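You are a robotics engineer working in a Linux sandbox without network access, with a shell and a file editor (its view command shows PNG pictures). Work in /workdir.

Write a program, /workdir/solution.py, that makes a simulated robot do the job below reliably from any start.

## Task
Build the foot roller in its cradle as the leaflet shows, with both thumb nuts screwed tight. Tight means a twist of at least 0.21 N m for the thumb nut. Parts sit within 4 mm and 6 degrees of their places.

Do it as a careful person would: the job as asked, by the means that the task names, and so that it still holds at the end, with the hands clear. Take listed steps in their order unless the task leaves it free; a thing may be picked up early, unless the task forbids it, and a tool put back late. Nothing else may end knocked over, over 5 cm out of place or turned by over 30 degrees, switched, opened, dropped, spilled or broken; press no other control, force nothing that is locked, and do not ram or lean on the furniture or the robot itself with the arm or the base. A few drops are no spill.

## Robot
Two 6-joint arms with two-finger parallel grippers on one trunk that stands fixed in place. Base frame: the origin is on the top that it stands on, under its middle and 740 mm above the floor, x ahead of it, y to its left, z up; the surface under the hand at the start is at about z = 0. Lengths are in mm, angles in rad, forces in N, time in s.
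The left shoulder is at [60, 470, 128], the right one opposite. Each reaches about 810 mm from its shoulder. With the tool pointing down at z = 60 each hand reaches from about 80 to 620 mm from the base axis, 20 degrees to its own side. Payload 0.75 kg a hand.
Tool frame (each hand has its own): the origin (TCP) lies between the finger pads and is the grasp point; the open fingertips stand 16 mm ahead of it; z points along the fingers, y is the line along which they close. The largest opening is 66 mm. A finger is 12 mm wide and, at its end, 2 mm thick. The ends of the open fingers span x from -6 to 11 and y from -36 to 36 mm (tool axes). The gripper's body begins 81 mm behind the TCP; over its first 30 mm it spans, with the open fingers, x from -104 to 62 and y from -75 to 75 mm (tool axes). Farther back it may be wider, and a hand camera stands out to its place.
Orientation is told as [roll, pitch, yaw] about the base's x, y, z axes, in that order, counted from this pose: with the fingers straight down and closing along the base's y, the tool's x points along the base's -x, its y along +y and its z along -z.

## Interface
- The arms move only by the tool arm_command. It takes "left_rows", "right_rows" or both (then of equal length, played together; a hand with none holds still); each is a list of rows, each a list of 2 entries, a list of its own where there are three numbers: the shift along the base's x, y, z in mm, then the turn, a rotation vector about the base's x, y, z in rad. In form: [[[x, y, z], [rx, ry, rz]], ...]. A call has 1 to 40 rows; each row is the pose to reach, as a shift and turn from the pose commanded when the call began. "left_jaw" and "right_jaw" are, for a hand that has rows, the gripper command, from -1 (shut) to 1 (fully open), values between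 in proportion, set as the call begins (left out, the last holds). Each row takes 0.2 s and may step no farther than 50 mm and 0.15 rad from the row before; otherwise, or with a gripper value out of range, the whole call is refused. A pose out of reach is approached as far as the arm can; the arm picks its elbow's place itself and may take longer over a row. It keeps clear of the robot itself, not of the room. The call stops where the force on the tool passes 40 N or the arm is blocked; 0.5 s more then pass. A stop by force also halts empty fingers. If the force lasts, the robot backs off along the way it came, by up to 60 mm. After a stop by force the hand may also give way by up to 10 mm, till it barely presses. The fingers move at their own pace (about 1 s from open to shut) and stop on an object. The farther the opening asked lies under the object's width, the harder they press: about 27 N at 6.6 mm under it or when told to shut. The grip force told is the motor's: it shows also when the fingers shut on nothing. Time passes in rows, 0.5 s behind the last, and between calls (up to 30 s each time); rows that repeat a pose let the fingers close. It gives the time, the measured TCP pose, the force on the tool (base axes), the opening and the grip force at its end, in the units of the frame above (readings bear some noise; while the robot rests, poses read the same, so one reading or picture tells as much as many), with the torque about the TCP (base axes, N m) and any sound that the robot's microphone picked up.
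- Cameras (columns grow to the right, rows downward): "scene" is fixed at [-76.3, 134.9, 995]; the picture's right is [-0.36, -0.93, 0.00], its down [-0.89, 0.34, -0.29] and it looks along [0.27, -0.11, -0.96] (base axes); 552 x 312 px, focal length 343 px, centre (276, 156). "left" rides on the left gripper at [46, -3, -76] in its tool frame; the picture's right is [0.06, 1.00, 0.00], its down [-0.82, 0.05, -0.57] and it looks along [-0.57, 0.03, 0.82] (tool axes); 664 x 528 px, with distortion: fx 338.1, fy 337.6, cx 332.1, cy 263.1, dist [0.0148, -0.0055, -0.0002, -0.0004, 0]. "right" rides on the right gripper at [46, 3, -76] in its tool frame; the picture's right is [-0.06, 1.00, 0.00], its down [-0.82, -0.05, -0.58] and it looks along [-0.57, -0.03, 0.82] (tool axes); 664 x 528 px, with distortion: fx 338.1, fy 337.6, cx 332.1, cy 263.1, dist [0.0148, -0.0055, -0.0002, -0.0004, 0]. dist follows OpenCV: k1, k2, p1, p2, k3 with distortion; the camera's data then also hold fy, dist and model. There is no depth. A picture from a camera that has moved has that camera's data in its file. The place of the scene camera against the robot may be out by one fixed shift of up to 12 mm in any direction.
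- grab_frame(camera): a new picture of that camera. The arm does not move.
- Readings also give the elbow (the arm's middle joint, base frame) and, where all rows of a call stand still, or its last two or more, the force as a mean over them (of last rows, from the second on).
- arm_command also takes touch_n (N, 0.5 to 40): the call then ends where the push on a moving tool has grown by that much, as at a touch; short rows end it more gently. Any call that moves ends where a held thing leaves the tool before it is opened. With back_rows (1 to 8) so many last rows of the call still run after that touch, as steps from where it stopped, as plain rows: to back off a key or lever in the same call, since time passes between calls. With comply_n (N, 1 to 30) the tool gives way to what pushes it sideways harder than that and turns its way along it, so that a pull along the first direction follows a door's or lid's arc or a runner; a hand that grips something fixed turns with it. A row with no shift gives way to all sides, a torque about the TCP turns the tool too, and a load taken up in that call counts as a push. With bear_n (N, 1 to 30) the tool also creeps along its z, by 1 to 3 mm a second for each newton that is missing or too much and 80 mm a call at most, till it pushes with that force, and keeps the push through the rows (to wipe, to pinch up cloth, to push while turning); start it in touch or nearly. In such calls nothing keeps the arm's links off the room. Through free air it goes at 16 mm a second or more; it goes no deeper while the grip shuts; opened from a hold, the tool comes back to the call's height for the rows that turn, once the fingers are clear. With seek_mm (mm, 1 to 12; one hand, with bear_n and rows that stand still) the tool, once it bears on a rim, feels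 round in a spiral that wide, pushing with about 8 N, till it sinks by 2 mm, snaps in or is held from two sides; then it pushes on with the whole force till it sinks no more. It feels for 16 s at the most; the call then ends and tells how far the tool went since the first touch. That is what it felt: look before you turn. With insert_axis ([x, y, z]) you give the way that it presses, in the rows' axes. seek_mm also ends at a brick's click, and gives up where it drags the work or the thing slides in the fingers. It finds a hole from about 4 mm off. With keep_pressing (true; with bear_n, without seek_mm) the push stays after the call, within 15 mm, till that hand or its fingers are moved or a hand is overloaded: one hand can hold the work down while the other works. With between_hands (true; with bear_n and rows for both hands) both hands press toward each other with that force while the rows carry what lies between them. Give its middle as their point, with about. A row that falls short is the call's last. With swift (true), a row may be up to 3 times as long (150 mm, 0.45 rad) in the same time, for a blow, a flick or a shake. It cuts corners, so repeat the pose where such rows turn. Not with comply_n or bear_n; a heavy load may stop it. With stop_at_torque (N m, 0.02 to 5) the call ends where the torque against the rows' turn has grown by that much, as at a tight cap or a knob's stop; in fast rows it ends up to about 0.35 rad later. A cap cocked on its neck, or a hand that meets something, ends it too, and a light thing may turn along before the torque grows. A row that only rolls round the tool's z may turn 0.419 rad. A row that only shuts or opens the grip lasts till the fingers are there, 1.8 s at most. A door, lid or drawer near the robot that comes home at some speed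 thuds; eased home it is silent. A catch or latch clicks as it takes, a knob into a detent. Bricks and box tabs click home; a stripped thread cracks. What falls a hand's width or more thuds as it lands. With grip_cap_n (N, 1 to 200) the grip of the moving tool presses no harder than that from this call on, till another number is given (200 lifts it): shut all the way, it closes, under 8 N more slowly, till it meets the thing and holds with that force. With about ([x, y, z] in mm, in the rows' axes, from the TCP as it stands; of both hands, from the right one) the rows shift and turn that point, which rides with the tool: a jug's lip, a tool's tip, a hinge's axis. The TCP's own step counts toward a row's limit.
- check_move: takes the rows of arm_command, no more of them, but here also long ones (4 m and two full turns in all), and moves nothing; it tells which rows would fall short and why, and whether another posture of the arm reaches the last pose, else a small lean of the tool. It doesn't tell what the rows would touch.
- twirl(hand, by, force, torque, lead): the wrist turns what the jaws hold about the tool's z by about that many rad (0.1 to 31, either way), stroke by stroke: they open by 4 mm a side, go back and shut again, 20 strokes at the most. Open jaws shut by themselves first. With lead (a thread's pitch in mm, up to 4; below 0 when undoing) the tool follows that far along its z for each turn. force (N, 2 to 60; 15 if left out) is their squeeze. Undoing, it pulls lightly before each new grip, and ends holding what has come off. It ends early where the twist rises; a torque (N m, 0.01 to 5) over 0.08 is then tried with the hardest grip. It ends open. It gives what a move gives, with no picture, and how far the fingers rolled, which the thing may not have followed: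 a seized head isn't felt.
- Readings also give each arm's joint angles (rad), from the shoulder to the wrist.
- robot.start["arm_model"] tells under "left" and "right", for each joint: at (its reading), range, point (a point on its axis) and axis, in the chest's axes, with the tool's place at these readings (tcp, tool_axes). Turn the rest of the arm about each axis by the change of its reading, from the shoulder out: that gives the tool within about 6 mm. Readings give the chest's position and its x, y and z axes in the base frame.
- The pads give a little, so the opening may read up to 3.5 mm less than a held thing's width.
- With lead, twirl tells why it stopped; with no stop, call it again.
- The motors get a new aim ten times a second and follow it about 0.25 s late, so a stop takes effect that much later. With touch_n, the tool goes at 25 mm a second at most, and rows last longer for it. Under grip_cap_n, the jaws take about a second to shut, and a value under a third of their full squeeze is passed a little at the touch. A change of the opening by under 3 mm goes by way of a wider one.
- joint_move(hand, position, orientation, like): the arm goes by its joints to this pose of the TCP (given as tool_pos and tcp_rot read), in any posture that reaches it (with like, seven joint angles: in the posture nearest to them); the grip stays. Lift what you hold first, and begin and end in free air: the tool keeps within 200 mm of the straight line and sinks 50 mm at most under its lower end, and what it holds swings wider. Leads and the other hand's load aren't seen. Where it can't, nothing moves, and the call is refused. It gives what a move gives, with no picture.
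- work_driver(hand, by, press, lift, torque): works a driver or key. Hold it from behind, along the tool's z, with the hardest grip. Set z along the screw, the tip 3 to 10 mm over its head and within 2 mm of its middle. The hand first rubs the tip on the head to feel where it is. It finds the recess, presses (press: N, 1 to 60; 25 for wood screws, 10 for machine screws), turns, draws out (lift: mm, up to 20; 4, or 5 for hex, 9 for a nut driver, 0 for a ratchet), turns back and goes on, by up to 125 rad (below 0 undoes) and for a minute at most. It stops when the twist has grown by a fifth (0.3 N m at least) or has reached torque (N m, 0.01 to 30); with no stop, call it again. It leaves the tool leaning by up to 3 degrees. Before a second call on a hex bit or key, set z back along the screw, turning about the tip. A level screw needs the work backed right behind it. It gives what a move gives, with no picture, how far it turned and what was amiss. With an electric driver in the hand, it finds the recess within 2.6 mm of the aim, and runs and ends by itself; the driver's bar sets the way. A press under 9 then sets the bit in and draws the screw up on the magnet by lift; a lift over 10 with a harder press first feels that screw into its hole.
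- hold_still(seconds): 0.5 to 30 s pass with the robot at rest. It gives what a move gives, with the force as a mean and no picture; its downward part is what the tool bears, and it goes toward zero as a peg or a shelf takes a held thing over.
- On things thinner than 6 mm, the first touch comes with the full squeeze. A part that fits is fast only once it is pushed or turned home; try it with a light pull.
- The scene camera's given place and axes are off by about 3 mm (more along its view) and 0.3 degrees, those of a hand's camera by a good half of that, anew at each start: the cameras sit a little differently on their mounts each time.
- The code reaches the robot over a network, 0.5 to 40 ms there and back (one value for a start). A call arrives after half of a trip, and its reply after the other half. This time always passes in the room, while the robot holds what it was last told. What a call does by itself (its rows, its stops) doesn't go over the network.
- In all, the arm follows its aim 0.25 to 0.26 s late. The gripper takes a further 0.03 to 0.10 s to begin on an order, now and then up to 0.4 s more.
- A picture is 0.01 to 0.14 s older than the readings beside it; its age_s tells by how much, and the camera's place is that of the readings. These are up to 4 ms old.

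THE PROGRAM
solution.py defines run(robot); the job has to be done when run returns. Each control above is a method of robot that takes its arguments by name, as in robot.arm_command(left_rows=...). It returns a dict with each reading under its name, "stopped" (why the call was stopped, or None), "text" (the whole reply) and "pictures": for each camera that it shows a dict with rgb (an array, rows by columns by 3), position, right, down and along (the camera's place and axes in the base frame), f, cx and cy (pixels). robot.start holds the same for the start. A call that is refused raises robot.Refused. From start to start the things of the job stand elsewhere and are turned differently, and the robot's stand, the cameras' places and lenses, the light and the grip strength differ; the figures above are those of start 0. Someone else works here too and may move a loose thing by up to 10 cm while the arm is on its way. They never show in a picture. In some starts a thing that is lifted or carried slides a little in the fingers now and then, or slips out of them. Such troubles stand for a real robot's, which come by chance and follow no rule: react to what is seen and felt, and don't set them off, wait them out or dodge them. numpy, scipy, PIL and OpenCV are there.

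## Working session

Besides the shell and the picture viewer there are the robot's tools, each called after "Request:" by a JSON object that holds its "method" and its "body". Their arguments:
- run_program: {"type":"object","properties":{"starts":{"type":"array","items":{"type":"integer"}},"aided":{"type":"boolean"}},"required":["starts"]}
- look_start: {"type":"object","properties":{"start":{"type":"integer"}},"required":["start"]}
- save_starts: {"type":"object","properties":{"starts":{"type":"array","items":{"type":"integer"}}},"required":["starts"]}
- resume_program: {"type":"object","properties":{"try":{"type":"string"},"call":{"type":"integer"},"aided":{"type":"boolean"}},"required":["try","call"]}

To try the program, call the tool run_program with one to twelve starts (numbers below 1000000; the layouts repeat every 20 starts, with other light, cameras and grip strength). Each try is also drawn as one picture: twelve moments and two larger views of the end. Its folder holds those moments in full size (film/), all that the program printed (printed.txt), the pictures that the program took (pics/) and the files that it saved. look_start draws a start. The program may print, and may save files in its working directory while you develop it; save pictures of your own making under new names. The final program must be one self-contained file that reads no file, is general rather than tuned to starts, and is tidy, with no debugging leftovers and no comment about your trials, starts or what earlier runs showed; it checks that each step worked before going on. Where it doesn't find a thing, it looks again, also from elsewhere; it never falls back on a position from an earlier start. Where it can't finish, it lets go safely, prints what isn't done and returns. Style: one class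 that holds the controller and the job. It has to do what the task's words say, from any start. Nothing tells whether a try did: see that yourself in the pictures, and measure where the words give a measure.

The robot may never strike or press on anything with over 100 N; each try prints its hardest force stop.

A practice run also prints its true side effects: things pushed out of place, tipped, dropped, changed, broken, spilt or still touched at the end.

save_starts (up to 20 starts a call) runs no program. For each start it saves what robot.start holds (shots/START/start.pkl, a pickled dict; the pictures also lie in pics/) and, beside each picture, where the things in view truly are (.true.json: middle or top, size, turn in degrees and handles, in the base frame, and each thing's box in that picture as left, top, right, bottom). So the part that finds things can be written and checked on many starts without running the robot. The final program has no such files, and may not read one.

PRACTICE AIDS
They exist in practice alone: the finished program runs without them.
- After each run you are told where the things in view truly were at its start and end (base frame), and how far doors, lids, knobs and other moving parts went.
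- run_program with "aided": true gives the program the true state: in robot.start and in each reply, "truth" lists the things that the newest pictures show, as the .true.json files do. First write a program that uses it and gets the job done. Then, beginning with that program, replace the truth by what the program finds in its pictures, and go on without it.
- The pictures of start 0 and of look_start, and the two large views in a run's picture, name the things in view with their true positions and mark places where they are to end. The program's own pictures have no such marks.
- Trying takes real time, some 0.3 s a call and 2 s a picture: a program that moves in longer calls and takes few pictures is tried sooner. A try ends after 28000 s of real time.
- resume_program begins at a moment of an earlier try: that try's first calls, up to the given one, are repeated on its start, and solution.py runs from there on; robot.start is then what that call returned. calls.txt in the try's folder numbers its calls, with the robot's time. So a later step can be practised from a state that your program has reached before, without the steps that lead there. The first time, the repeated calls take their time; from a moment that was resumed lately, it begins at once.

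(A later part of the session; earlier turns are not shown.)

```bash
cd /workdir/dev; cat src/e_find.py
```

```text
    def look_from(self, hand, tool):
        """A picture from a pose of the open hand, or None where the hand has no room."""
        if self.room_for(hand, tool, FULL_OPENING, self.obstacles(hand)) > 22:
            if path := self.route(hand, tool, FULL_OPENING):
                self.move(hand, *path, opening=FULL_OPENING)
                return self.look(hand)
        return None

    def view_from(self, hand, point, turn, height, lean):
        """A picture with a point just before the fingers, from higher up if need be, or None."""
        axes = tool_axes(self.bearing(hand, point) + SIDE[hand] * turn, lean)
        sight, camera = axes @ unit(np.array([-0.2, 0, 1])), axes @ self.mount(hand)[:3, 3]
        for level in [height] + list(range(height + 40, 215, 40)):
            place = point + sight * (level + camera[2] - point[2]) / sight[2] - camera
            tool = self.within_reach(hand, pose(place, axes), 15)
            if self.reaches(hand, tool) and (view := self.look_from(hand, tool)):
                return view
        return None

    def views_of(self, point, angles):
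        """Pictures of a point of the table from several sides, by the hand that gets there best."""
        views = []
        for hand in sorted(HANDS, key=lambda hand: -SIDE[hand] * point[1]):
            if len(views) < 2 and norm((point - self.shoulder[hand])[:2]) < 720:
                self.park(OTHER[hand])
                views += [view for angle in angles if (view := self.view_from(hand, point, *angle))]
        return views

    def calibrate_on_frame(self, views):
        """Finds the frame in the survey's pictures, then measures it closely with each hand."""
        spotted = [(view, fit) for view in views if (fit := self.spot_frame(view))]
        if not spotted:
            return False
        best = max((fit for _, fit in spotted), key=lambda fit: fit.count)
        self.frame = flat_pose(*best.pose[:2, 3], heading(best.pose[:, 0]) % np.pi)
        for view, fit in spotted:
            self.note_sighting(view, fit.pose)
        self.calibrate()
        self.find_leaflet(views)
        for hand in HANDS:
            for angle in FRAME_VIEWS:
                view = self.view_from(hand, self.frame[:3, 3] + 40 * UP, *angle)
                if view is None:
                    continue
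                views.append(view)
                fit = self.spot_frame(view)
                if fit and self.note_sighting(view, fit.pose):
                    self.calibrate()
            self.park(hand)
        self.sightings = []
        for view in views:
            self.place_camera(view)
            self.note_sighting(view, self.frame)
        if any(sum(s.hand == hand for s in self.sightings) < 2 for hand in HANDS):
            return False
        self.calibrate()
        return True

    # ---- Finding the things

    def survey(self, stations):
        """Pictures of the table from stations high above it, by each hand on its side."""
        views = []
        for hand in HANDS:
            views += [view for station in stations
                      if (view := self.look_from(hand, self.station(hand, station)))]
            self.park(hand)
        return views

    def station(self, hand, station):
        x, y, z, yaw, lean = station
        return self.within_reach(hand, pose((x, SIDE[hand] * y, z),
                                            tool_axes(SIDE[hand] * yaw, lean)))

    def park(self, hand):
        tool = self.station(hand, PARKED)
        if norm(gap(self.tool(hand), tool)[:3]) > 30:
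            self.travel(hand, tool)
        if hand in self.unsure:
            self.regain_aim(hand)

    def merged_map(self, views, name, width, height, masks):
        """The top-down map of a colour, as the mean over the pictures that show each place."""
        maps = sum(top_down(view, np.dstack([likeness(view, name, width) * mask, mask]), height)
                   for view, mask in zip(views, masks))
        return maps[..., 0] / np.maximum(maps[..., 1], 1)

    def find_leaflet(self, views):
        for view in views:
            self.place_camera(view)
        paper = self.merged_map(views, "paper", 0.13, 0, [view.free for view in views])
        (score, found), = best_matches([paper], leaflet_pattern, 250, np.arange(-0.8, 0.81, 0.04))
        if score > 0.3:
            self.leaflet = fit_outline(views, leaflet_outline, found, (8, 12, 0.1, 1e-4, 1e-4, 0.03),
                                       (22, 14, 8), slack=4.0).pose

    def open_table(self, view, with_holder=True):
        """The mask of a picture's parts that show none of the frame, leaflet and holder."""
        mask = view.free.copy()
        hulls = [slab_corners(self.frame, CRADLE_HALF, 16)]
        hulls += [slab_corners(self.frame @ pose((x, 0, 0)), (8, 8), STUD_TOP)
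                  for x in (-POST_AT, POST_AT)]
        hulls += [part_corners(part) for part in self.built]
        if self.leaflet is not None:
            hulls.append(apply(self.leaflet, [(k * LEAFLET_LEAN, y * LEAFLET_WIDTH / 2,
                                               k * LEAFLET_HEIGHT)
                                              for k in (0, 1) for y in (-1, 1)]))
        if with_holder and self.holder is not None:
            hulls.append(slab_corners(self.holder, HOLDER_HALF, HOLDER_TOP))
            hulls += [part_corners(part) for part in self.known("axle")]
        for hull in hulls:
            blank(mask, view, view.camera, hull, margin=2)
        return mask

    def find_holder(self, views):
        """Finds the holder and tells which axles stand in it."""
        masks = [self.open_table(view, with_holder=False) for view in views]
        wood = self.merged_map(views, "holder", 0.15, HOLDER_TOP, masks)
        (score, guess), = best_matches([wood], slab_pattern(HOLDER_HALF), 105,
                                       np.arange(0, np.pi, 0.06))
        if score < 0.3:
            return []
        self.holder = fit_outline(views, holder_outline, guess, (5, 5, 0.3, 0.002, 0.002, 0.08),
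                                  (8, 5, 3)).pose
        axles = []
        for k in (-1, 0, 1):
            guess = self.holder @ pose((k * HOLDER_PITCH, 0, HOLDER_FLOOR))
            fit = fit_outline(views, stocked_axle_outline, guess, (2, 2, 0.3, 0.01, 0.01, 0.001),
                              (8, 5, 3), slack=2.0)
            if fit.share > 0.33:
                axles.append(SimpleNamespace(kind="axle", pose=fit.pose, score=fit.share))
        return axles

    def find_parts(self, views, kind):
        """Parts of a kind that stand on the table in these pictures, the surest first."""
        if kind == "axle":
            return self.find_holder(views)
        seen = []
        for view in views:
            like = likeness(view, kind, 0.24) * self.open_table(view)
            maps = [top_down(view, like, HEIGHT[kind])]
            if kind == "cheek":
                guesses = best_matches(maps, slab_pattern(CHEEK_HALF), 125,
                                       np.arange(0, np.pi, 0.08))
            else:
                guesses = best_matches(maps, disc_pattern(kind), 27, count=8)
            for score, guess in guesses:
                if score > 0.25 and (part := self.confirm_part(view, kind, guess)):
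                    seen.append(part)
        parts = []
        for part in sorted(seen, key=lambda part: -part.score):
            same = [p for p in parts if norm(gap(p.pose, part.pose)[:2]) < 26]
            if same:
                same[0].score += part.score
            else:
                parts.append(part)
        return sorted(parts, key=lambda part: -part.score)

    def confirm_part(self, view, kind, guess):
        """The part, if its outline fits the picture near the guess."""
        distance = norm(guess[:3, 3] - view.camera[:3, 3])
        fit = fit_outline([view], part_outline(kind), guess,
                          (6, 6, 1.0, 0.003, 0.003, 0.1 if kind == "cheek" else 0.001),
                          [int(reach * 250 / distance) + 2 for reach in (7, 4, 2, 1)],
                          slack=0.7 + 150 / distance)
        if fit.count < 35 or fit.share < 0.6:
            return None
        return SimpleNamespace(kind=kind, pose=fit.pose, share=fit.share, count=fit.count,
                               score=(fit.share - 0.5) * min(1, fit.count / 60) * 300 / distance)

    def strays(self, views, kind):
        """Flat poses of the patches that could be a part of a kind and are no known thing."""
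        masks = [self.open_table(view) for view in views]
        for view, mask in zip(views, masks):
            for part in self.loose:
                blank(mask, view, view.camera, part_corners(part))
        half = CHEEK_HALF if kind == "cheek" else (HEIGHT[kind] / 2, RADIUS[kind])
        seen = self.merged_map(views, kind, 0.24, np.clip(RADIUS[kind], 10, 16), masks)
        x, y = MAP_X - self.frame[0, 3], MAP_Y - self.frame[1, 3]
        table = (x > -TABLE_EDGE) & (x < BACK_WALL) & (y > -SIDE_WALL) & (seen != 0)
        found = best_matches([np.maximum(seen + 0.5, 0) * table], patch_pattern(half),
                             norm(half) + 20, np.arange(0, np.pi, 5 / half[0]), count=3,
                             apart=half[0] + 20)
        LOG('strays',kind,[(round(s,2),g[:2,3]) for s,g in found])#DEV
        return [guess for score, guess in found if score > 0.12]

    def fit_stray(self, views, kind, guess):
        """The part in the pose that fits the pictures best near a guess, if any does."""
        rods = sum((part_rods(part.kind, part.pose, 0) for part in self.loose + self.built), [])
        fits = []
        for rest, propped in rests(kind):
            spread = (8, 8, 8, 1e-3, 0.1, 0.3) if propped else (8, 8, 0.2, 1e-3, 1e-3, 0.3)
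            fit = fit_outline(views, part_outline(kind), guess @ rest, spread, (18, 12, 7, 4, 3),
                              rods, apply(guess @ rest, HEIGHT[kind] / 2 * UP), guess[:3, :3], 1.8)
            fits.append((fit.count * fit.share * (0.8 if propped else 1), fit))
        _, fit = max(fits, key=lambda entry: entry[0])
        LOG('stray',kind,fit.count,fit.share,'tilt %.0f'%np.degrees(tilt(fit.pose)),apply(fit.pose,HEIGHT[kind]/2*UP),TRUTH(kind,fit.pose[:3,3]))#DEV
        for i,v in enumerate(views):SHOW('stray%d'%i,v,(part_outline(kind),fit.pose,rods))#DEV
        low = lowest(part_boxes(kind), fit.pose)
        if fit.count < 40 or fit.share < 0.5 or low > HOLDER_TOP + 4:
            return None
        sunk = max(0, -low - 1)
        return SimpleNamespace(kind=kind, pose=shifted(fit.pose, sunk * UP), score=fit.share)

    # ---- Keeping clear

    def obstacles(self, hand, without=(), other_hand=True):
        """Everything known that this hand must not touch."""
        balls = [mast_balls(), [(*self.shoulder[hand][:2], 20, 85)]]
        if self.frame is not None:
            balls.append(placed_balls(pose(self.frame[:3, 3]), wall_balls()))
        if other_hand:
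            balls.append(placed_balls(self.tool(OTHER[hand]), HAND_BALLS))
        for T, own in ((self.frame, frame_balls), (self.leaflet, leaflet_balls),
                       (self.holder, lambda: slab_balls(HOLDER_HALF, HOLDER_TOP))):
            if T is not None:
                balls.append(placed_balls(T, own()))
        balls += [placed_balls(part.pose, part_balls(part.kind)) for part in self.loose + self.built
                  if not any(part is other_part for other_part in without)]
        return np.concatenate(balls)

    def room_for(self, hand, tool, opening, balls):
        """The clearance that the hand, and what it holds, would have at a pose."""
        room, held = clearance(hand_boxes(opening), tool, balls), self.held[hand]
        if held:
            room = min(room, clearance(part_boxes(held.kind), tool @ held.in_tool, balls))
        return room

    def within_reach(self, hand, tool, spare=4.0):
        """The pose, leant and shifted as far as the arm's length and the elbow's room demand."""
        outward = unit((tool[:3, 3] - self.shoulder[hand]) * (1, 1, 0))
        for _ in range(40):
            if (stretch(self.shoulder[hand], tool) > WRIST_SPAN[1] - spare
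                    or self.joints_for(hand, tool)[4] > BEND_RANGE):
                tool = nudged(tool, np.r_[-1.5 * outward, 0.02 * np.cross(outward, UP)])
            elif outward[1] > 0 and not self.elbow_free(hand, tool):
                tool = shifted(tool, 4 * outward)
            else:
                break
        return tool

    def swing(self, hand, start, goal, height, pull):
        """Poses along an arc round the shoulder at a height, drawn in by pull at its middle."""
        centre = self.shoulder[hand] * (1, 1, 0)
        ends = []
        for tool in (start, goal):
            bearing = self.bearing(hand, tool[:3, 3])
            turn = rot(-bearing * UP) @ tool[:3, :3] @ FINGERS_DOWN
            lean = np.cross(UP, turn[:, 2])
            lean = unit(lean) * tilt(turn)
            spin = heading((rot(-lean) @ turn)[:, 0])
            ends.append(np.r_[bearing, norm((tool[:3, 3] - centre)[:2]), spin, lean])
        change = ends[1] - ends[0]
        count = int(max(norm(gap(start, goal)[:2]) / 24, norm(change[2:]) / 0.115)) + 2
        path = []
        for share in np.linspace(0, 1, count):
            bearing, radius, spin, *lean = ends[0] + share * change
            radius = max(radius - pull * np.sin(np.pi * share) ** 2, min(radius, 170))
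            turn = rot(bearing * UP)
            path.append(self.within_reach(hand, pose(
                centre + turn @ (radius, 0, height), turn @ rot(lean) @ tool_axes(spin))))
        return path

    def route(self, hand, goal, opening):
        """The lowest way to a pose that is well clear of everything, or None if there is none."""
        start, balls = self.tool(hand), self.obstacles(hand)
        distance = norm(gap(start, goal)[:3])
        level = (min if norm(gap(start, goal)[:2]) < 1 else max)(start[2, 3], goal[2, 3])
        most, best = min(0, self.room_for(hand, start, opening, balls) - 6), None
        for pull in (0, 70, 140):
            for height in np.arange(level, max(level, 320) + 1, 20):
                path = self.swing(hand, start, goal, height, pull)
                room = min(self.room_for(hand, tool, opening, balls) for tool in path)
                if room > min(18, 6 + distance / 4):
                    return path + [goal]
                if room > most + 2:
                    most, best = room, path + [goal]
        LOG('tight way',most,best is not None)#DEV
        return best

    def travel(self, hand, goal, opening=None):
        """Goes up, over and down to a pose."""
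        path = self.route(hand, goal, max(self.opening(hand), opening or 0))
        if path is None:
            raise RuntimeError(f"the {hand} hand has no clear way")
        self.move(hand, *path, opening=opening)
```

```bash
cd /workdir/dev; cat src/f_handle.py
```

```text
    # ---- Planning grips

    def table_grip(self, hand, kind, at, lean, balls, least=4.0):
        """The best grip, as (merit, grip), for a part that rests on the table or in the holder."""
        bearing, options = self.bearing(hand, at[:3, 3]), []
        for tool in grip_poses(kind, at, lean):
            tool[2, 3] += max(0, 0.8 - apply(tool, finger_hulls(0)[0])[:, 2].min())
            boxes = hand_boxes(jaw_gap(kind, inv(at) @ tool))
            way = [tool, tool @ pose(-50 * UP), shifted(tool, 50 * UP)]
            turn = abs(wrap(heading(tool[:, 1]) - np.pi / 2 - bearing))
            if (turn < 2.5 and tool[2, 2] < -0.5 and lowest(boxes[:4], tool) > 6
                    and all(self.reaches(hand, stop, 2) for stop in way)):
                way += [shifted(stop, 25 * UP) for stop in way]
                room = min(clearance(boxes, stop, balls) for stop in way)
                if room > least:
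                    options.append((min(room, 16) - 2 * turn - 6 * tool[2, 2], inv(at) @ tool))
        return max(options, key=lambda option: option[0], default=None)

    def seat_grip(self, hand, kind, place, lean, balls):
        """The best grip, as (merit, grip), for putting a part at its place on the frame."""
        seat = self.frame @ pose(place)
        inward = 0.0 if SIDE[hand] * seat[1, 0] < 0 else np.pi
        turns = np.arange(-2, 2.9, 0.4) if abs(lean) > 0.5 else (0.0, 0.2, 0.4)
        top = GATES[kind][0][0] - place[2] + 16
        options = []
        for turn in turns[:1] if kind == "cheek" else turns:
            grip = grip_on(kind, inward + SIDE[hand] * turn, lean)
            over = shifted(seat @ grip, top * UP)
            if self.reaches(hand, seat @ grip) and self.reaches(hand, over):
                fall = self.free_fall(kind, seat @ grip, balls)
                if fall <= (45 if kind in ("roller", "bead") else 0):
                    strain = max(0, stretch(self.shoulder[hand], over) - 570)
                    options.append((-fall / 10 - 3 * abs(turn) - strain / 4, grip))
        return max(options, key=lambda option: option[0], default=None)

    def free_fall(self, kind, seated, balls):
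        """How far over its seated pose the hand has to stop and open."""
        boxes = hand_boxes(2 * RADIUS[kind] + 10)
        return next((rise + 3 for rise in range(60, -1, -3)
                     if clearance(boxes, shifted(seated, rise * UP), balls) < 4), 0)

    def plan_carry(self, hand, part, place, spot, without):
        """Ways for a hand to take a part to a place on the frame, or to a spot on the table."""
        kind, balls = part.kind, self.obstacles(hand, [part, *without], other_hand=False)
        plans = []
        for at, lean in ways_to_grip(part, spot):
            pick = self.table_grip(hand, kind, at, lean, balls)
            put = pick and (self.seat_grip(hand, kind, place, lean, balls) if spot is None
                            else self.table_grip(hand, kind, spot, lean, balls))
            if put:
                merit = pick[0] + put[0] - (0 if lies(at) else 30 * abs(lean))
                plans.append(SimpleNamespace(hand=hand, part=part, at=at, spot=spot, pick=pick[1],
                                             put=put[1], merit=merit))
            if len(plans) == 3:
                break
        return plans

    def best_plan(self, parts, place=None, spot=None, without=()):
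        plans = [plan for part in parts for hand in HANDS
                 for plan in self.plan_carry(hand, part, place, spot, without)]
        return max(plans, key=lambda plan: plan.merit, default=None)

    def free_spots(self, part, lying):
        """Poses for a part on the bare table between the arms, the best first."""
        balls = self.obstacles("left", without=[part], other_hand=False)
        long = part.kind in ("cheek", "axle")
        half = np.add(CHEEK_HALF if long else (RADIUS[part.kind],) * 2, 20)
        boxes = np.array([[(*-half, 0), (*half, 170)]])
        spots = [flat_pose(x, y, yaw) for x in range(110, 440, 30) for y in range(-360, 361, 30)
                 for yaw in (np.arange(0, np.pi, np.pi / 4) if long or lying else (0,))]
        rooms = [clearance(boxes, spot, balls) for spot in spots]
        merits = [room - 0.05 * norm(spot[:2, 3] - part.pose[:2, 3]) - 0.1 * abs(spot[1, 3])
                  for room, spot in zip(rooms, spots)]
        rest = resting(part.kind, np.pi / 2 * lying)
        return [spots[index] @ rest for index in np.argsort(merits)[::-1] if rooms[index] > 0]

    def plan_relay(self, parts, place):
        """How to set one of the parts down where a hand can take it further.

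        That is upright if it can be, else lying so that it can be turned up next.
        """
        for lying in (False, True):
            for part in sorted(parts, key=lambda part: abs(part.pose[1, 3])):
                if tilt(part.pose) < 0.4 if lying else part.kind == "axle":
                    continue
                for spot in self.free_spots(part, lying)[:120]:
                    there = SimpleNamespace(kind=part.kind, pose=spot)
                    upright = pose(spot[:3, 3] * (1, 1, 0)) if lying and part.kind != "axle" else None
                    plan = self.best_plan([part], spot=spot)
                    onward = plan and self.best_plan([there], place, upright, [part])
                    if onward and self.reaches(onward.hand,
                                               shifted(onward.at @ onward.pick, 50 * UP), 12):
                        return plan
        return None

    # ---- Picking up and setting down

    def follow_holder(self, view):
        """Notes how far the holder, and the axles in it, have shifted."""
        fit = fit_outline([view], holder_outline, self.holder, (5, 5, 0.3, 1e-3, 1e-3, 0.05),
                          (24, 14, 7, 4), slack=1.8)
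        LOG('holder',fit.count,fit.share,gap(self.holder,fit.pose))#DEV
        if fit.count > 15 and fit.share > 0.5:
            change, self.holder = fit.pose @ inv(self.holder), fit.pose
            for part in self.known("axle"):
                part.pose = part.pose if lies(part.pose) else change @ part.pose

    def look_closely(self, hand, part):
        """Looks at a part from just above its grip, to see where exactly it is by now."""
        view = self.look(hand)
        stocked = part.kind == "axle" and not lies(part.pose)
        if stocked:
            self.follow_holder(view)
        outline = stocked_axle_outline if stocked else part_outline(part.kind)
        turn = 0.06 if part.kind == "cheek" or lies(part.pose) else 1e-3
        fit = fit_outline([view], outline, part.pose, (4, 4, 0.4, 1e-3, 1e-3, turn),
                          (18, 12, 7, 5, 5), pivot=middle(part), slack=SLACK[part.kind])
        LOG('close',part.kind,fit.count,fit.share,gap(part.pose,fit.pose)[:3],fit.pose[:3,3],TRUTH(part.kind,fit.pose[:3,3]))#DEV
        SHOW('close',view,(outline,fit.pose,()))#DEV
        if fit.count < 15 or fit.share < (0.3 if stocked else 0.55):
            self.forget(part)
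            raise RuntimeError(f"the {part.kind} is not where it was")
        part.pose = fit.pose

    def touch_down(self, hand, tool, in_tool):
        """Lowers the tool to a pose just below, minding one of its points; tells if it got there."""
        goal = tool @ pose(in_tool)
        self.steer(hand, pose(in_tool), goal, 1.0)
        return self.sink(hand, in_tool, goal[2, 3])[2] < goal[2, 3] + 5

    def pick(self, plan):
        """Comes down on a part, looking on the way, grips it and lifts it clear."""
        hand, part, kind = plan.hand, plan.part, plan.part.kind
        LOG('PLAN',kind,hand,'tilt %.2f lean %.2f %.2f'%(tilt(plan.at),np.pi-tilt(plan.at@plan.pick),plan.pick[2,0]),by_ends(plan.pick),plan.at[:2,3],plan.spot is not None and (plan.spot[:2,3],round(tilt(plan.spot),2)))#DEV
        part.pose = plan.at
        self.park(OTHER[hand])
        self.travel(hand, part.pose @ plan.pick @ pose(-(60 if kind == "axle" else 50) * UP),
                    FULL_OPENING)
        self.look_closely(hand, part)
        self.move(hand, shifted(part.pose @ plan.pick, 7 * UP), step=14,
                  opening=jaw_gap(kind, plan.pick))
        self.look_closely(hand, part)
        plan.at, tool = part.pose, part.pose @ plan.pick
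        self.forget(part)
        if not self.touch_down(hand, tool, GRIP[kind][0]):
            raise RuntimeError(f"the fingers do not get down round the {kind}")
        self.set_jaws(hand, 0, grip_cap_n=200)
        LOG('grip',gap(tool,self.tool(hand))[:3],self.opening(hand),self.reading[hand+'_finger_force'])#DEV
        self.held[hand] = SimpleNamespace(
            kind=kind, plan=plan, in_tool=centred(inv(self.tool(hand)) @ part.pose, kind))
        self.check_hold(hand)
        self.move(hand, shifted(tool, 45 * UP), step=9)
        self.check_hold(hand)

    def set_down(self, hand, spot, grip):
        """Puts the held part on a spot of the table."""
        held = self.held[hand]
        self.travel(hand, self.carrying(hand, shifted(spot, 45 * UP), grip))
        self.measure_held(hand, self.look(hand))
        self.move(hand, self.carrying(hand, shifted(spot, 7 * UP), grip), step=14)
        self.touch_down(hand, self.carrying(hand, spot, grip), held.in_tool[:3, 3])
        self.loose.append(SimpleNamespace(kind=held.kind, pose=spot, score=1.0))
        self.let_go(hand, self.tool(hand)[2, 3] + 55)

    def check_hold(self, hand):
        if not self.holds(hand):
            raise RuntimeError(f"the {self.held[hand].kind} is not in the fingers")

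    def holds(self, hand):
        held = self.held[hand]
        return bool(held) and -5 < self.opening(hand) - grip_width(held.kind, held.plan.pick) < 3

    def held_pose(self, hand):
        return self.tool(hand) @ self.held[hand].in_tool

    # ---- Putting a part in its place

    def assembly_outline(self, eye):
        return frame_outline(eye, [(part.kind, part.place) for part in self.built])

    def measure_held(self, hand, view):
        """Measures how the part sits in the fingers; tells whether the picture showed that."""
        self.check_hold(hand)
        held = self.held[hand]
        pads = apply(view.tool, GRIP[held.kind][0])
        fits = []
        for slide, swing in SLIPS:
            guess = nudged(view.tool @ held.in_tool, np.r_[-slide * UP, swing * view.tool[:3, 1]],
                           pads)
            fit = fit_outline([view], part_outline(held.kind), guess,
                              (1.2, 0.7, 1.5, 0.005, 0.03, 0.005), (12, 8, 6, 5), pivot=pads,
                              axes=view.tool[:3, :3], slack=SLACK[held.kind])
            fits.append((fit.share - 0.05 * bool(slide) - 0.13 * bool(swing), fit))
        _, fit = max(fits, key=lambda entry: entry[0])
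        LOG('held',[int(100*f.share) for _,f in fits],fit.share,gap(held.in_tool,inv(view.tool)@fit.pose)*[1,1,1,1e3,1e3,1e3],fit.pose[:3,3],TRUTH(held.kind,fit.pose[:3,3]))#DEV
        if fit.share > 0.6:
            held.in_tool = inv(view.tool) @ fit.pose
        return fit.share > 0.6

    def sight(self, hand, entry):
        """Measures the held part, and the frame as this hand has it, in one picture."""
        view = self.look(hand)
        if not self.measure_held(hand, view):
            raise RuntimeError(f"the {self.held[hand].kind} sits askew in the fingers")
        rods = part_rods(self.held[hand].kind, self.held_pose(hand), 1.5)
        fit = fit_outline([view], self.assembly_outline, self.frame,
                          (0.8, 0.8, 0.4, 0.002, 0.002, 0.003), (6, 4, 3), rods,
                          pivot=apply(self.frame, entry))
        LOG('sight',fit.count,fit.share,apply(fit.pose,entry)-apply(self.frame,entry),gap(self.frame,fit.pose)[3:]*1e3)#DEV
        SHOW('sight',view,(part_outline(self.held[hand].kind),self.held_pose(hand),()),(self.assembly_outline,fit.pose,rods))#DEV
        return fit.pose if fit.count > 30 and fit.share > 0.45 else self.frame

    def carrying(self, hand, at, grip):
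        """The tool's pose that puts the held part at a pose, turned about it as in the grip."""
        held = self.held[hand]
        R = grip @ held.in_tool
        turn = np.arctan2(R[1, 0] - R[0, 1], R[0, 0] + R[1, 1])
        if held.kind == "cheek":
            turn = np.pi * round(turn / np.pi)
        return at @ flat_pose(0, 0, turn) @ inv(held.in_tool)

    def lower_in(self, plan, place):
        """Carries the held part over its place and feels it through its gates."""
        hand, kind = plan.hand, plan.part.kind
        entry = np.r_[place[:2], GATES[kind][0][0]]
        ahead = -unit(plan.put[:3, 0] * (1, 1, 0))
        lookout = entry + LOOKOUT[kind][0] * ahead + LOOKOUT[kind][1] * UP
        self.travel(hand, self.within_reach(
            hand, self.carrying(hand, self.frame @ pose(lookout), plan.put)))
        frame = self.sight(hand, entry)
        self.move(hand, self.carrying(hand, frame @ pose(entry + 14 * UP), plan.put), step=14)
        depth = 2.0 if kind == "nut" else 3.5
        for height, catch in GATES[kind]:
            gate, misses = frame @ pose((*place[:2], height)), []
            while self.held_pose(hand)[2, 3] > height - depth or misses:
                self.move(hand, self.carrying(hand, shifted(gate, 7 * UP), plan.put), step=8)
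                self.hover(hand, self.held[hand].in_tool[:3, 3], height + 3)
                if misses:
                    self.measure_held(hand, self.look(hand))
                in_tool, aim = self.held[hand].in_tool, next_try(misses, catch)
                self.steer(hand, in_tool, gate @ pose(aim), 0.45 * catch, POST_AT * (kind == "cheek"))
                landing = apply(inv(gate), self.sink(hand, in_tool[:3, 3], height - depth - 2.4, 2.4))
                LOG('sunk',aim[:2],landing,tilt(self.held_pose(hand)),self.preload(hand),TRUTH(kind,gate[:3,3]))#DEV
                if landing[2] < -depth:
                    break
                misses.append(landing)
                if len(misses) > 9:
                    raise RuntimeError(f"the {kind} does not go in")
        if kind == "nut":
            return frame
        seated = self.carrying(hand, frame @ pose(place), plan.put)
        fall = self.free_fall(kind, seated, self.obstacles(hand))
        self.move(hand, shifted(seated, fall * UP), step=8)
        if self.sink(hand, self.held[hand].in_tool[:3, 3], place[2] + fall)[2] > place[2] + fall + 4:
            raise RuntimeError(f"the {kind} does not go down to its place")
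        LOG('down',fall,(inv(frame@pose(place))@self.held_pose(hand))[:3,3],self.preload(hand),TRUTH(kind,self.held_pose(hand)[:3,3]))#DEV
        return frame

    def rise(self, hand, height):
        tool = self.tool(hand)
        if tool[2, 3] < height - 5:
            way = [shifted(tool, share * (height - tool[2, 3]) * UP) for share in (0.3, 0.6, 1)]
            self.move(hand, *[self.within_reach(hand, stop, 0) for stop in way], step=20)

    def let_go(self, hand, height):
        """Opens the fingers a little and rises straight to a height."""
        easing = shifted(self.aim[hand], np.clip(self.preload(hand) - 3, 0, 30) * UP)
        self.command(hand, [easing] * 3, opening=min(self.opening(hand) + 14, FULL_OPENING))
        self.held[hand] = None
        self.rise(hand, height)
```

```bash
cd /workdir/dev; cat src/g_job.py; cat sunk.py; cat t42.py
```

```text
    # ---- Screwing a nut down

    def twist(self, hand):
        return self.reading[hand + "_ft_torque"][2]

    def grip_nut(self, hand, squeeze):
        self.set_jaws(hand, 0, grip_cap_n=squeeze)
        if abs(self.opening(hand) - 2 * RADIUS["nut"]) > 5:
            raise RuntimeError("the nut is not on its stud")

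    def wind_back(self, hand, goal, angle):
        """Opens, turns the wrist back with the fingertips clear of the cheek, and centres anew."""
        pads = GRIP["nut"][0]
        self.set_jaws(hand, 52, grip_cap_n=200)
        for share in (0.2, 0.8):
            low = goal[2, 3] - apply(self.tool(hand), pads)[2] + max(self.preload(hand), 0)
            if abs(low) > 1:
                self.command(hand, [shifted(self.aim[hand], np.clip(low, -2, 8) * UP)])
            self.roll(hand, -share * angle)
        self.steer(hand, pose(pads), goal, 0.8)

    def tighten(self, hand, drag):
        """Turns a snug nut on in small steps till it is tight or the pads slip over its knurl.

        Gives the twist reached, less the wrist's own drag.
        """
        self.grip_nut(hand, 200)
        twists, reached = [0.0, 0.0], []
        for _ in range(24):
            self.roll(hand, 0.025)
            twists.append(self.twist(hand) - drag)
            reached.append(np.mean(twists[-3:]))
            if reached[-1] > TIGHTEN_TO or reached[-1] < max(reached) - 0.07:
                break
        LOG('tighten',drag,np.array(twists[2:]),self.reading[hand+'_finger_force'],TRUTH('nut',self.tool(hand)[:3,3]))#DEV
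        return max(reached)

    def screw_down(self, hand, seat):
        """Runs the nut down stroke by stroke till the twist rises, then tightens it."""
        drags, snug, tries = [0.09], False, 0
        for _ in range(24):
            if snug:
                twist = self.tighten(hand, np.median(drags))
                if twist > max(TIGHTEN_TO - 0.02 * tries, TIGHT + 0.03):
                    return
                snug = twist > 0.07
                tries += snug
            else:
                self.grip_nut(hand, 18)
                snug = self.roll(hand, ROLL_RANGE - self.read_joints(hand)[5], 0.2,
                                 stop_at_torque=0.08)
                drags += [] if snug else [self.twist(hand)]
                LOG('stroke',snug,self.twist(hand),self.opening(hand),(apply(self.tool(hand),GRIP['nut'][0])-seat[:3,3]).round(1),'%.1f'%self.preload(hand),(TRUTH('nut',seat[:3,3]) or [0])[1:],(TRUTH('frame',seat[:3,3]) or [0]*3)[2])#DEV
            wrist = self.read_joints(hand)[5]
            self.wind_back(hand, shifted(seat, max(17, 22 - len(drags)) * UP),
                           np.pi * (wrist > 2.0) if snug else wrist + ROLL_RANGE)
        raise RuntimeError("the nut does not get tight")

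    def back_to_nut(self, place):
        """Brings the open fingers round the nut that was left on its stud, if it is still there."""
        hand, tool = self.on_stud.hand, self.on_stud.tool
        if not self.inspect(hand, "nut", place + 3 * UP, tolerance=7.0):
            self.on_stud, self.last_seen["nut"] = None, tool[:3, 3]
            return
        self.travel(hand, shifted(tool, 30 * UP), 52)
        self.move(hand, shifted(tool, 7 * UP), step=8)
        if not self.touch_down(hand, tool, GRIP["nut"][0]):
            raise RuntimeError("the fingers do not get down round the nut")

    def fit_nut(self, place):
        if self.on_stud:
            self.back_to_nut(place)
        if not self.on_stud:
            plan = self.fetch("nut", place)
            seat = self.lower_in(plan, place) @ pose(place)
            self.on_stud = SimpleNamespace(hand=plan.hand, tool=self.tool(plan.hand), seat=seat)
            CHECKPOINT('on stud')#DEV
        hand = self.on_stud.hand
        self.held[hand] = None
        self.command(hand, [shifted(self.aim[hand], np.clip(self.preload(hand) - 4, 0, 30) * UP)])
        self.look(hand)#DEV
        self.screw_down(hand, self.on_stud.seat)
        return hand

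    # ---- Checking the work

    def shows_seated(self, view, frame, kind, place, tolerance):
        """Whether a picture shows a part at its place on the frame."""
        seat = frame @ pose(place)
        if kind == "bead":
            facing = 5 * unit((view.camera[:3, 3] - seat[:3, 3]) * (1, 1, 0))
            heights = np.r_[np.linspace(8, HEIGHT[kind] - 6, 10), HEIGHT[kind] + np.arange(7, 12)]
            colours = sample(view.colour, project(view, view.camera,
                                                  seat[:3, 3] + facing + heights[:, None] * UP))
            bare = colours @ BARE_AXLE[:3] + BARE_AXLE[3]
            LOG('seated? bead',place,np.median(bare[:10]),np.median(bare[10:]))#DEV
            return np.median(bare[:10]) < 0 < np.median(bare[10:])
        others = [(part.kind, part.place) for part in self.built if norm(part.place - place) > 1]
        others += [("post", (x, 0, 0)) for x in (-POST_AT, POST_AT)]
        rods = sum((part_rods(other, frame @ pose(at), 0) for other, at in others), [])
        fit = fit_outline([view], part_outline(kind), seat, (0.7, 0.7, 1.5, 0.005, 0.005, 0.002),
                          (8, 5, 3), rods, slack=1.5)
        LOG('seated?',kind,place,fit.count,fit.share,gap(seat,fit.pose)[:3])#DEV
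        return fit.count > 15 and fit.share > 0.48 and norm(gap(seat, fit.pose)[:3]) < tolerance

    def inspect(self, hand, kind, place, tolerance=4.0):
        """Looks, from several sides if need be, whether a part sits at its place."""
        point = apply(self.frame, place if kind == "nut" else (place[0] / 2, 0, 70))
        shares = []
        for view in filter(None, (self.view_from(hand, point, *angle) for angle in CHECK_VIEWS)):
            frame = fit_outline([view], self.assembly_outline, self.frame,
                                (1.5, 1.5, 0.5, 0.003, 0.003, 0.005), (6, 4, 3))
            SHOW('check',view,(self.assembly_outline,self.frame,()))#DEV
            LOG('check frame',frame.count,frame.share)#DEV
            if self.shows_seated(view, frame.pose, kind, place, tolerance):
                return True
            shares.append(frame.share)
        self.upset = max(shares, default=1) < 0.35
        return False

    # ---- Keeping track of the parts

    def known(self, kind):
        return [part for part in self.loose if part.kind == kind]

    def forget(self, part):
        self.loose = [other for other in self.loose if other is not part]
        self.last_seen[part.kind] = middle(part)

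    def missing(self, kind):
        """How many parts of a kind are neither built in nor known to lie somewhere."""
        return (sum(step[0] == kind for step in STEPS)
                - sum(part.kind == kind for part in self.loose + self.built))

    def note_parts(self, views, kinds):
        """Takes what these pictures show into the list of loose parts."""
        for kind in kinds:
            for part in self.find_parts(views, kind):
                same = [old for old in self.known(kind) if norm(middle(old) - middle(part)) < 26]
                if part.score > 0.15 or (not same and self.missing(kind) > 0):
                    self.loose = [old for old in self.loose if not any(old is s for s in same)]
                    self.loose.append(part)
        LOG('stock',[(p.kind[0],*p.pose[:2,3].round().astype(int).tolist(),round(p.score,1),round(tilt(p.pose))) for p in self.loose])#DEV

    def search_views(self, kind):
        """Sets of pictures: of where a part was last, of the frame's surroundings, of everything."""
        if kind in self.last_seen:
            yield self.views_of(self.last_seen.pop(kind) * (1, 1, 0), SEARCH_VIEWS)
        self.stand_back()
        yield [self.look("scene")]
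        yield self.survey(SURVEY)
        for x in (90, -110):
            yield self.views_of(self.frame[:3, 3] + (x, 0, 0), SEARCH_VIEWS)
        self.stand_back()
        yield self.survey(WIDER_SURVEY)

    def search(self, kind):
        """Looks for the missing parts of a kind, in whatever pose they may have come to rest."""
        others = [other for other in KINDS[KINDS.index(kind):] if other != kind or kind == "axle"]
        examined = []
        for views in filter(None, self.search_views(kind)):
            if len(views) > 1:
                self.note_parts(views, others)
            for guess in self.strays(views, kind):
                if self.missing(kind) > 0 and all(norm(guess[:3, 3] - at) > 30 for at in examined):
                    examined.append(guess[:3, 3])
                    self.examine(kind, guess[:3, 3])
            if self.missing(kind) <= 0:
                return

    def examine(self, kind, point):
        """Looks closely at a point of the table, and notes the part if there is one."""
        views = self.views_of(point, CLOSE_VIEWS)
        for guess in self.strays(views, kind) if views else ():
            if norm(guess[:3, 3] - point) < 80 and (part := self.fit_stray(views, kind, guess)):
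                self.loose.append(part)
                return

    def take_stock(self):
        self.recover()
        views = self.survey(SURVEY)
        if not self.calibrate_on_frame(views):
            views += self.survey(WIDER_SURVEY)
            if not self.calibrate_on_frame(views):
                raise RuntimeError("the frame is not to be seen")
        self.find_leaflet(views)
        self.note_parts(views, KINDS)

    # ---- The job

    def boxed_in(self, part):
        """Whether what is built before its turn would leave no room to grip a part."""
        earlier = [placed_balls(self.frame @ pose(place), part_balls(kind)) for kind, place in STEPS
                   if KINDS.index(kind) <= KINDS.index(part.kind)][:-1]
        for hand in HANDS:
            balls = np.concatenate([self.obstacles(hand, self.loose, other_hand=False)] + earlier)
            if any(self.table_grip(hand, part.kind, part.pose, lean, balls, 8)
                   for lean in TABLE_LEANS):
                return False
        return True

    def make_room(self):
        """Moves parts out of the narrow places that the growing roller would shut off."""
        for part in list(self.loose):
            if part.kind != "axle" and tilt(part.pose) < 0.2 and self.boxed_in(part):
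                place = [place for kind, place in STEPS if kind == part.kind][-1]
                LOG('BOXED',part.kind,part.pose[:2,3])#DEV
                if plan := self.plan_relay([part], np.array(place)):
                    self.pick(plan)
                    self.set_down(plan.hand, plan.spot, plan.put)

    def fetch(self, kind, place):
        """Gets a part into a hand that can fit it, by way of the table if need be."""
        for hand in HANDS:
            if self.held[hand]:
                self.put_back(hand)
        if self.missing(kind) > 0 and (kind in self.last_seen or not self.known(kind)):
            self.search(kind)
        for _ in range(6):
            parts = self.known(kind)
            fallen = [part for part in parts if tilt(part.pose) > 0.4]
            plan = (self.best_plan(fallen, place) or self.plan_relay(fallen, place)
                    or self.best_plan(parts, place) or self.plan_relay(parts, place))
            if not plan:
                for part in parts:
                    self.forget(part)
                break
            self.pick(plan)
            if plan.spot is None:
                return plan
            self.set_down(plan.hand, plan.spot, plan.put)
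        raise LookupError(f"no {kind} is found within reach")

    def put_back(self, hand):
        plan = self.held[hand].plan
        self.set_down(hand, plan.at, plan.pick)

    def slip_on(self, kind, place):
        """Puts a part on; one that leaves the fingers right over its place may still be on."""
        plan = self.fetch(kind, place)
        try:
            self.lower_in(plan, place)
        except RuntimeError:
            miss = self.held_pose(plan.hand)[:3, 3] - apply(self.frame, place)
            if self.holds(plan.hand) or norm(miss[:2]) > 8:
                raise
        return plan.hand

    def fit_part(self, kind, place):
        if self.upset:
            raise LookupError("the frame no longer stands in its cradle")
        hand = self.fit_nut(place) if kind == "nut" else self.slip_on(kind, place)
        self.let_go(hand, 190)
        self.recover()
        part = SimpleNamespace(kind=kind, place=place, pose=self.frame @ pose(place))
        self.built.append(part)
        self.last_seen.pop(kind, None)
        if not self.inspect(hand, kind, place):
            self.built.pop()
            self.last_seen[kind] = middle(part)
            raise RuntimeError(f"the {kind} is not seen at its place")
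        self.on_stud = None

    def recover(self):
        """Brings the hands into free air, and notes what has left the fingers."""
        for hand in HANDS:
            if self.held[hand] and not self.holds(hand):
                self.last_seen[self.held[hand].kind] = self.held_pose(hand)[:3, 3]
                self.held[hand] = None
            if self.held[hand]:
                self.rise(hand, 195)
            elif self.tool(hand)[2, 3] < 175:
                self.let_go(hand, 190)
            if hand in self.unsure:
                self.regain_aim(hand)

    def persist(self, action, *arguments):
        """Does something, and does it anew after each setback, within reason."""
        patience, trouble = 8, None
        while patience > 0:
            try:
                if trouble:
                    self.recover()
                return action(*arguments)
            except (RuntimeError, LookupError, self.robot.Refused) as setback:
                LOG('SETBACK',repr(setback))#DEV
                if type(setback) in (KeyError,IndexError):raise#DEV
                trouble = setback
                patience -= 3 if isinstance(setback, LookupError) else 1
        raise RuntimeError(trouble)

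    def stand_back(self):
        for hand in HANDS:
            if self.held[hand]:
                self.put_back(hand)
        for hand in sorted(HANDS, key=lambda hand: abs(self.tool(hand)[1, 3])):
            self.park(hand)

    def build(self):
        try:
            self.persist(self.take_stock)
            CHECKPOINT('stock')#DEV
            self.persist(self.make_room)
            for kind, place in STEPS:
                self.persist(self.fit_part, kind, np.array(place, float))
                CHECKPOINT(kind)#DEV
            print("The foot roller is built and both thumb nuts are tight.")
        except RuntimeError as trouble:
            left = ", ".join(kind for kind, _ in STEPS[len(self.built):])
            print(f"Not done ({trouble}). Still to be fitted: {left}.")
        try:
            self.persist(self.recover)
            self.persist(self.stand_back)
        except RuntimeError as trouble:
            print(f"The hands could not be drawn back ({trouble}).")


def run(robot):
    FootRollerBuilder(robot).build()
import re,glob,sys,collections
c=collections.defaultdict(list)
for f in sorted(glob.glob(f'/workdir/runs/{sys.argv[1]}_*/log.txt')):
    n=0
    for l in open(f):
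        if ' sunk ' in l:n+=1
        m=re.search(r'CHECKPOINT (\w+)',l)
        if m and m[1] not in('stock','on'):c[m[1]].append(n);n=0
for k,v in c.items():print(k,sorted(collections.Counter(v).items()))
import pickle,glob,sys
from core import *
import core
np.set_printoptions(suppress=True,precision=1,linewidth=220,legacy='1.25')
def data(what,kinds=None):
    for f in sorted(glob.glob('/workdir/dev/held_01[789]*.pkl')):
        for d in pickle.load(open(f,'rb')):
            if d['what']==what and (not kinds or d['kind'] in kinds):
                v=make_view(dict(d['pic'],rgb=cv2.imdecode(d['pic']['rgb'],1)),d['read'],d['opening']);v.tool,v.camera=d['tool'],d['camera']
                fr=d['frame'][:3,3];true=min([(280,30,0),(330,-20,0),(180,-70,0)],key=lambda p:norm(fr-p))
                d['true']=np.array(d['truth'][0])+fr-true
                yield d,v
if __name__=='__main__':
  for slack in (1.8,3,4.5):
    E=[]
    for d,v in data('held',['bead']):
        pads=apply(v.tool,GRIP[d['kind']][0]);fits=[]
        for slide,swing in [(0,0),(-4,0),(4,0),(8,0),(12,0),(16,0),(20,0),(0,.15),(0,-.15),(0,.3),(0,-.3)]:
            g=nudged(v.tool@d['prior'],np.r_[-slide*UP,swing*v.tool[:3,1]],pads)
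            fits.append(fit_outline([v],part_outline(d['kind']),g,(1.2,.7,1.5,.005,.03,.005),(12,8,6,5) ,pivot=pads,axes=v.tool[:3,:3],slack=slack))
        i=int(np.argmax([f.share*(1.08 if j==0 else 1) for j,f in enumerate(fits)]));f=fits[i]
        e=v.tool[:3,:3].T@(apply(f.pose,HEIGHT[d['kind']]/2*UP)-d['true']);E.append(np.r_[e,f.share*100,np.degrees(tilt(f.pose))-d['truth'][2]])
        if i or f.share<.6:print(d['run'][-2:],d['n'],i,[int(f.share*100) for f in fits],e)
    E=np.array(E);print('slack',slack,len(E),np.median(E,0),E.std(0),E[:,3].min())
```

```bash
cd /workdir/dev; time python t43.py 2>&1 | tail -40
```

```text
41 104 axle [73, 78, 81, 69, 69, 79, 88, 26, 77, 30, 39] [ -5.5   0.6  19.8  -4.  -64.1  -0.4] [-1.9 -0.1 19.6 88.2  3.8]
41 275 bead [29, 48, 55, 85, 88, 87, 88, 43, 53, 57, 33] [  1.7   0.4  13.2   7.7 -22.4  -1.1] [-1.7 -3.3  0.9 88.2  0.1]
43 95 axle [82, 82, 81, 79, 81, 86, 93, 57, 78, 43, 21] [ -3.8  -0.   20.5   4.2 -66.4  -0.3] [ 0.7  0.4 19.5 93.8  3.2]
44 103 axle [85, 82, 81, 81, 75, 80, 91, 13, 83, 23, 34] [ -4.9  -0.3  20.2  -0.1 -60.2   0. ] [-1.7  0.1 20.1 91.8  3.6]
axle 34 [ 0.2  0.2 -0.4 90.2 -0.1] [0.7 0.6 5.8 4.3 1.1] [82.6 84.  84.3 85.7 86.8 86.9]
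roller 49 [ 0.1  0.  -0.1 93.8 -0.2] [0.5 0.5 0.6 3.6 0.5] [83.5 87.5 87.7 88.  89.  89.4]
bead 52 [-0.7  0.2  0.2 91.3  0.2] [0.9 0.6 0.9 3.9 0.8] [82.7 83.1 83.1 85.7 86.2 86.3]
cheek 16 [-0.3  0.1 -0.4 98.5 -0.2] [0.4 0.3 0.7 1.5 0.4] [95.5 95.5 96.3 96.5 97.7 97.7]
nut 37 [ 0.4 -0.3  0.7 92.9  0.1] [0.7 0.7 0.7 6.4 0.6] [81.5 81.5 81.5 84.6 84.6 84.6]
gone nut (0, 0.0) [-26.   69.6   1. ]
gone roller (3, 0.02727272727272727) [43.7 42.4 -0.1]
gone bead (0, 0.0) [ -9.9 -61.6  -0.9]
roller 89 [  1.9  -0.3  -0.  100. ] [1.6 1.3 0.7 1.1] [93.6 95.5 96.4 96.4 97.3 97.3]
bead 71 [ 0.6 -0.4 -0.6 90.1] [1.7 1.8 0.6 4.1] [73.3 78.5 81.2 82.2 83.2 83.2]
cheek 22 [-0.  -0.1 -0.8 99.4] [1.3 1.5 1.  1. ] [96.6 97.3 97.3 98.  98.6 98.6]
nut 63 [  0.7  -0.3   1.1 100. ] [1.4 1.8 0.5 0.5] [ 96.2  98.1 100.  100.  100.  100. ]
real	0m36.402s
user	0m35.675s
sys	0m0.336s
```

```bash
cd /workdir/runs; for f in 017_*/log.txt; do echo $f; awk '/CHECKPOINT cheek/{p=1} p&&/ sunk /{print}' $f | cut -c1-170; done; ls; cat ../dev/devlog.py ../dev/sol_dev.py ../dev/ed.py
```

```text
017_start40/log.txt
[368 496] sunk [0. 0.] [-0.89  0.29 -3.12] 0.02 7.00 ([281.0, -52.0, 158.0], 52.0, 3, [147.0, 170.0])
[475 682] sunk [0. 0.] [ 0.04  0.09 -3.32] 0.02 6.54 ([282.0, 113.0, 157.0], 80.0, 1, [146.0, 168.0])
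017_start41/log.txt
[448 582] sunk [0. 0.] [ 0.51  0.09 -1.89] 0.01 13.14 ([281.0, -52.0, 157.0], -60.0, 0, [146.0, 167.0])
[457 588] sunk [-0.5  0. ] [ 0.39 -0.64 -1.85] 0.02 13.28 ([282.0, -53.0, 157.0], -63.0, 1, [146.0, 167.0])
[466 595] sunk [-0.5   0.25] [-0.78  0.4  -1.97] 0.02 15.50 ([281.0, -53.0, 157.0], -63.0, 0, [146.0, 167.0])
[475 602] sunk [-0.75 -0.5 ] [-0.73  0.11 -1.84] 0.03 13.47 ([281.0, -53.0, 157.0], -62.0, 0, [146.0, 167.0])
[484 608] sunk [0.5 1. ] [-1.58  0.85 -1.69] 0.03 13.68 ([281.0, -53.0, 157.0], -69.0, 0, [146.0, 167.0])
[491 614] sunk [0.5 1. ] [ 1.68  1.42 -2.17] 0.02 7.70 ([280.0, -53.0, 156.0], -78.0, 0, [146.0, 167.0])
[595 797] sunk [0. 0.] [ 0.84  0.83 -2.66] 0.03 12.03 ([280.0, 113.0, 156.0], -131.0, 0, [146.0, 167.0])
017_start42/log.txt
[361 485] sunk [0. 0.] [-1.2  -0.   -3.53] 0.02 6.58 ([331.0, -102.0, 157.0], -69.0, 1, [146.0, 168.0])
[465 664] sunk [0. 0.] [ 0.24 -1.44 -1.14] 0.02 16.40 ([333.0, 63.0, 159.0], 81.0, 1, [148.0, 170.0])
[471 668] sunk [0. 0.] [-0.52  0.46 -3.66] 0.02 9.59 ([331.0, 63.0, 157.0], 81.0, 1, [146.0, 167.0])
017_start43/log.txt
[345 485] sunk [0. 0.] [ 0.21  0.29 -3.22] 0.02 4.97 ([181.0, -153.0, 157.0], 20.0, 1, [146.0, 167.0])
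[431 643] sunk [0. 0.] [-0.47  0.03 -2.69] 0.02 7.37 ([181.0, 13.0, 157.0], 20.0, 0, [146.0, 167.0])
017_start44/log.txt
[398 521] sunk [0. 0.] [-0.96  0.75 -3.71] 0.03 6.70 ([282.0, -53.0, 157.0], -40.0, 1, [146.0, 167.0])
[488 675] sunk [0. 0.] [ 0.44 -0.27 -2.49] 0.02 6.90 ([281.0, 113.0, 157.0], -3.0, 1, [146.0, 167.0])
017_start45/log.txt
017_start46/log.txt
[402 539] sunk [0. 0.] [-0.49 -0.84 -4.08] 0.02 5.85 ([331.0, -102.0, 157.0], -125.0, 0, [146.0, 167.0])
[513 720] sunk [0. 0.] [-0.88  0.35 -3.28] 0.01 10.03 ([331.0, 63.0, 157.0], -62.0, 1, [146.0, 167.0])
017_start47/log.txt
[357 480] sunk [0. 0.] [ 0.12  0.55 -2.4 ] 0.02 7.63 ([280.0, -53.0, 158.0], 49.0, 2, [146.0, 169.0])
[477 669] sunk [0. 0.] [ 0.57  0.66 -3.46] 0.03 6.10 ([281.0, 113.0, 157.0], 107.0, 1, [146.0, 167.0])
017_start48/log.txt
[384 529] sunk [0. 0.] [ 0.02 -0.3  -3.54] 0.02 6.69 ([281.0, -53.0, 157.0], -44.0, 0, [146.0, 167.0])
[492 706] sunk [0. 0.] [ 0.74  0.18 -2.65] 0.03 6.61 ([281.0, 112.0, 157.0], 167.0, 1, [146.0, 168.0])
017_start49/log.txt
[371 496] sunk [0. 0.] [-0.67  1.29 -3.05] 0.02 7.49 ([281.0, -52.0, 157.0], -48.0, 1, [146.0, 168.0])
[488 695] sunk [0. 0.] [ 0.09  0.89 -3.42] 0.03 9.23 ([281.0, 113.0, 157.0], -96.0, 1, [146.0, 167.0])
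017_start50/log.txt
[355 489] sunk [0. 0.] [ 1.02 -0.3  -3.35] 0.01 6.48 ([331.0, -103.0, 157.0], 154.0, 0, [146.0, 167.0])
[465 674] sunk [0. 0.] [-0.76  0.3  -2.65] 0.01 11.02 ([331.0, 63.0, 157.0], 166.0, 0, [146.0, 167.0])
017_start51/log.txt
[379 532] sunk [0. 0.] [-1.3   0.31 -3.54] 0.03 6.56 ([281.0, -53.0, 157.0], 98.0, 1, [146.0, 167.0])
[481 707] sunk [0. 0.] [ 0.51 -0.1  -3.08] 0.04 9.31 ([281.0, 113.0, 157.0], -102.0, 0, [146.0, 167.0])
002_start0
003_start0
004_start1
004_start12
004_start13
004_start2
005_start1
005_start12
005_start13
005_start2
006_start11
006_start15
006_start17
006_start18
006_start2
006_start3
006_start4
006_start9
007_start0
007_start12
007_start2
007_start4
008_start0
008_start1
008_start10
008_start11
008_start2
008_start3
008_start4
008_start5
008_start6
008_start7
008_start8
008_start9
009_start0
009_start12
009_start2
009_start4
010_start0
010_start1
010_start10
010_start11
010_start12
010_start15
010_start2
010_start3
010_start4
010_start5
010_start6
010_start7
011_start0
011_start10
011_start11
011_start12
011_start15
011_start3
011_start7
011_start8
012_start10
013_start21
013_start22
013_start24
013_start25
013_start26
013_start29
013_start33
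013_start34
013_start35
013_start36
013_start37
013_start39
014_start0
014_start10
014_start2
014_start3
014_start5
014_start6
014_start7
014_start8
015_start11
015_start13
015_start17
015_start19
015_start2
015_start21
015_start3
015_start4
015_start5
015_start6
015_start8
015_start9
016_start2
016_start21
016_start3
016_start4
016_start5
016_start6
017_start40
017_start41
017_start42
017_start43
017_start44
017_start45
017_start46
017_start47
017_start48
017_start49
017_start50
017_start51
import numpy as np, cv2, pickle, os, time
np.set_printoptions(suppress=True,precision=2,linewidth=200,legacy='1.25')
S={'b':None,'f':None,'k':0,'show':True}
NAMES={'axle':'axle','roller':'ribbed roller','bead':'fluted bead','nut':'thumb nut','cheek':'upper cheek','frame':'roller frame','holder':'axle holder'}
def attach(b,path='log.txt'):
    S['b']=b;S['f']=open(path,'w') if path else None
def LOG(*a):
    b=S['b']
    if b is None:return
    t='[%d %.0f] '%(getattr(b.robot,'n',0),b.reading['time'])+' '.join(('%.2f'%x if isinstance(x,float) else str(x)) for x in a)
    if S['f']:S['f'].write(t+'\n');S['f'].flush()
    else:print(t)
def TRUTH(kind,near):
    b=S['b'];T=getattr(b.robot,'truth',None) if b else None
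    if not T:return None
    c=[t for t in T if t['name']==NAMES[kind]]
    if not c:return None
    t=min(c,key=lambda t:np.linalg.norm(np.array(t['centre'][:2]+t['foot_top_z'][:1])-np.asarray(near)[:3]))
    return (t['centre'],t['yaw'],t['tilt'],t['foot_top_z'])
def SHOW(name,view,*items):
    """items: (outline, pose, rods)"""
    if S['b'] is None or not S['show']:return
    import core
    im=np.ascontiguousarray((view.light**(1/2.2)*255).astype(np.uint8)[...,::-1])
    im=cv2.resize(im,None,fx=2,fy=2,interpolation=cv2.INTER_CUBIC)
    cols=[(0,255,0),(255,255,0),(255,0,255),(0,255,255)]
    for k,(outline,T,rods) in enumerate(items):
        eye=view.camera[:3,3]
        e=outline(core.apply(np.linalg.inv(T),eye));e[:,0]=core.apply(T,e[:,0]);e=core.unhidden(eye,e,rods)
        for p in core.project(view,view.camera,e[:,0]):
            cv2.circle(im,tuple(int(round(v)) for v in p*2+.5),1,cols[k%4],-1)
    cv2.imwrite('v%04d_%s.jpg'%(S['b'].robot.n,name),im[::-1,::-1],[1,88])
def CHECKPOINT(tag):
    b=S['b']
    if b is None:return
    d={k:v for k,v in b.__dict__.items() if k not in('robot','reading') and not callable(v)}
    pickle.dump(d,open('state_%d.pkl'%b.robot.n,'wb'));LOG('CHECKPOINT',tag)
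import sys,os,traceback; sys.path.insert(0,'/workdir/dev')
from core import *
from rec import *
import devlog
def run(robot):
    b=FootRollerBuilder(Rec(robot));devlog.attach(b)
    try:b.build()
    except Exception as e:
        devlog.LOG('CRASH',traceback.format_exc());print('CRASH',repr(e))
"""dev: edit helpers"""
import glob
def _find(a):
    hits=[p for p in sorted(glob.glob('/workdir/dev/src/*.py')) if a in open(p).read()]
    assert len(hits)==1 and open(hits[0]).read().count(a)==1,(a,hits)
    return hits[0],open(hits[0]).read()
def sub(a,b):
    p,s=_find(a);open(p,'w').write(s.replace(a,b))
def span(a,z,b):
    p,s=_find(a);i=s.index(a);j=s.index(z,i+1) if z else len(s);open(p,'w').write(s[:i]+b+s[j:])
```

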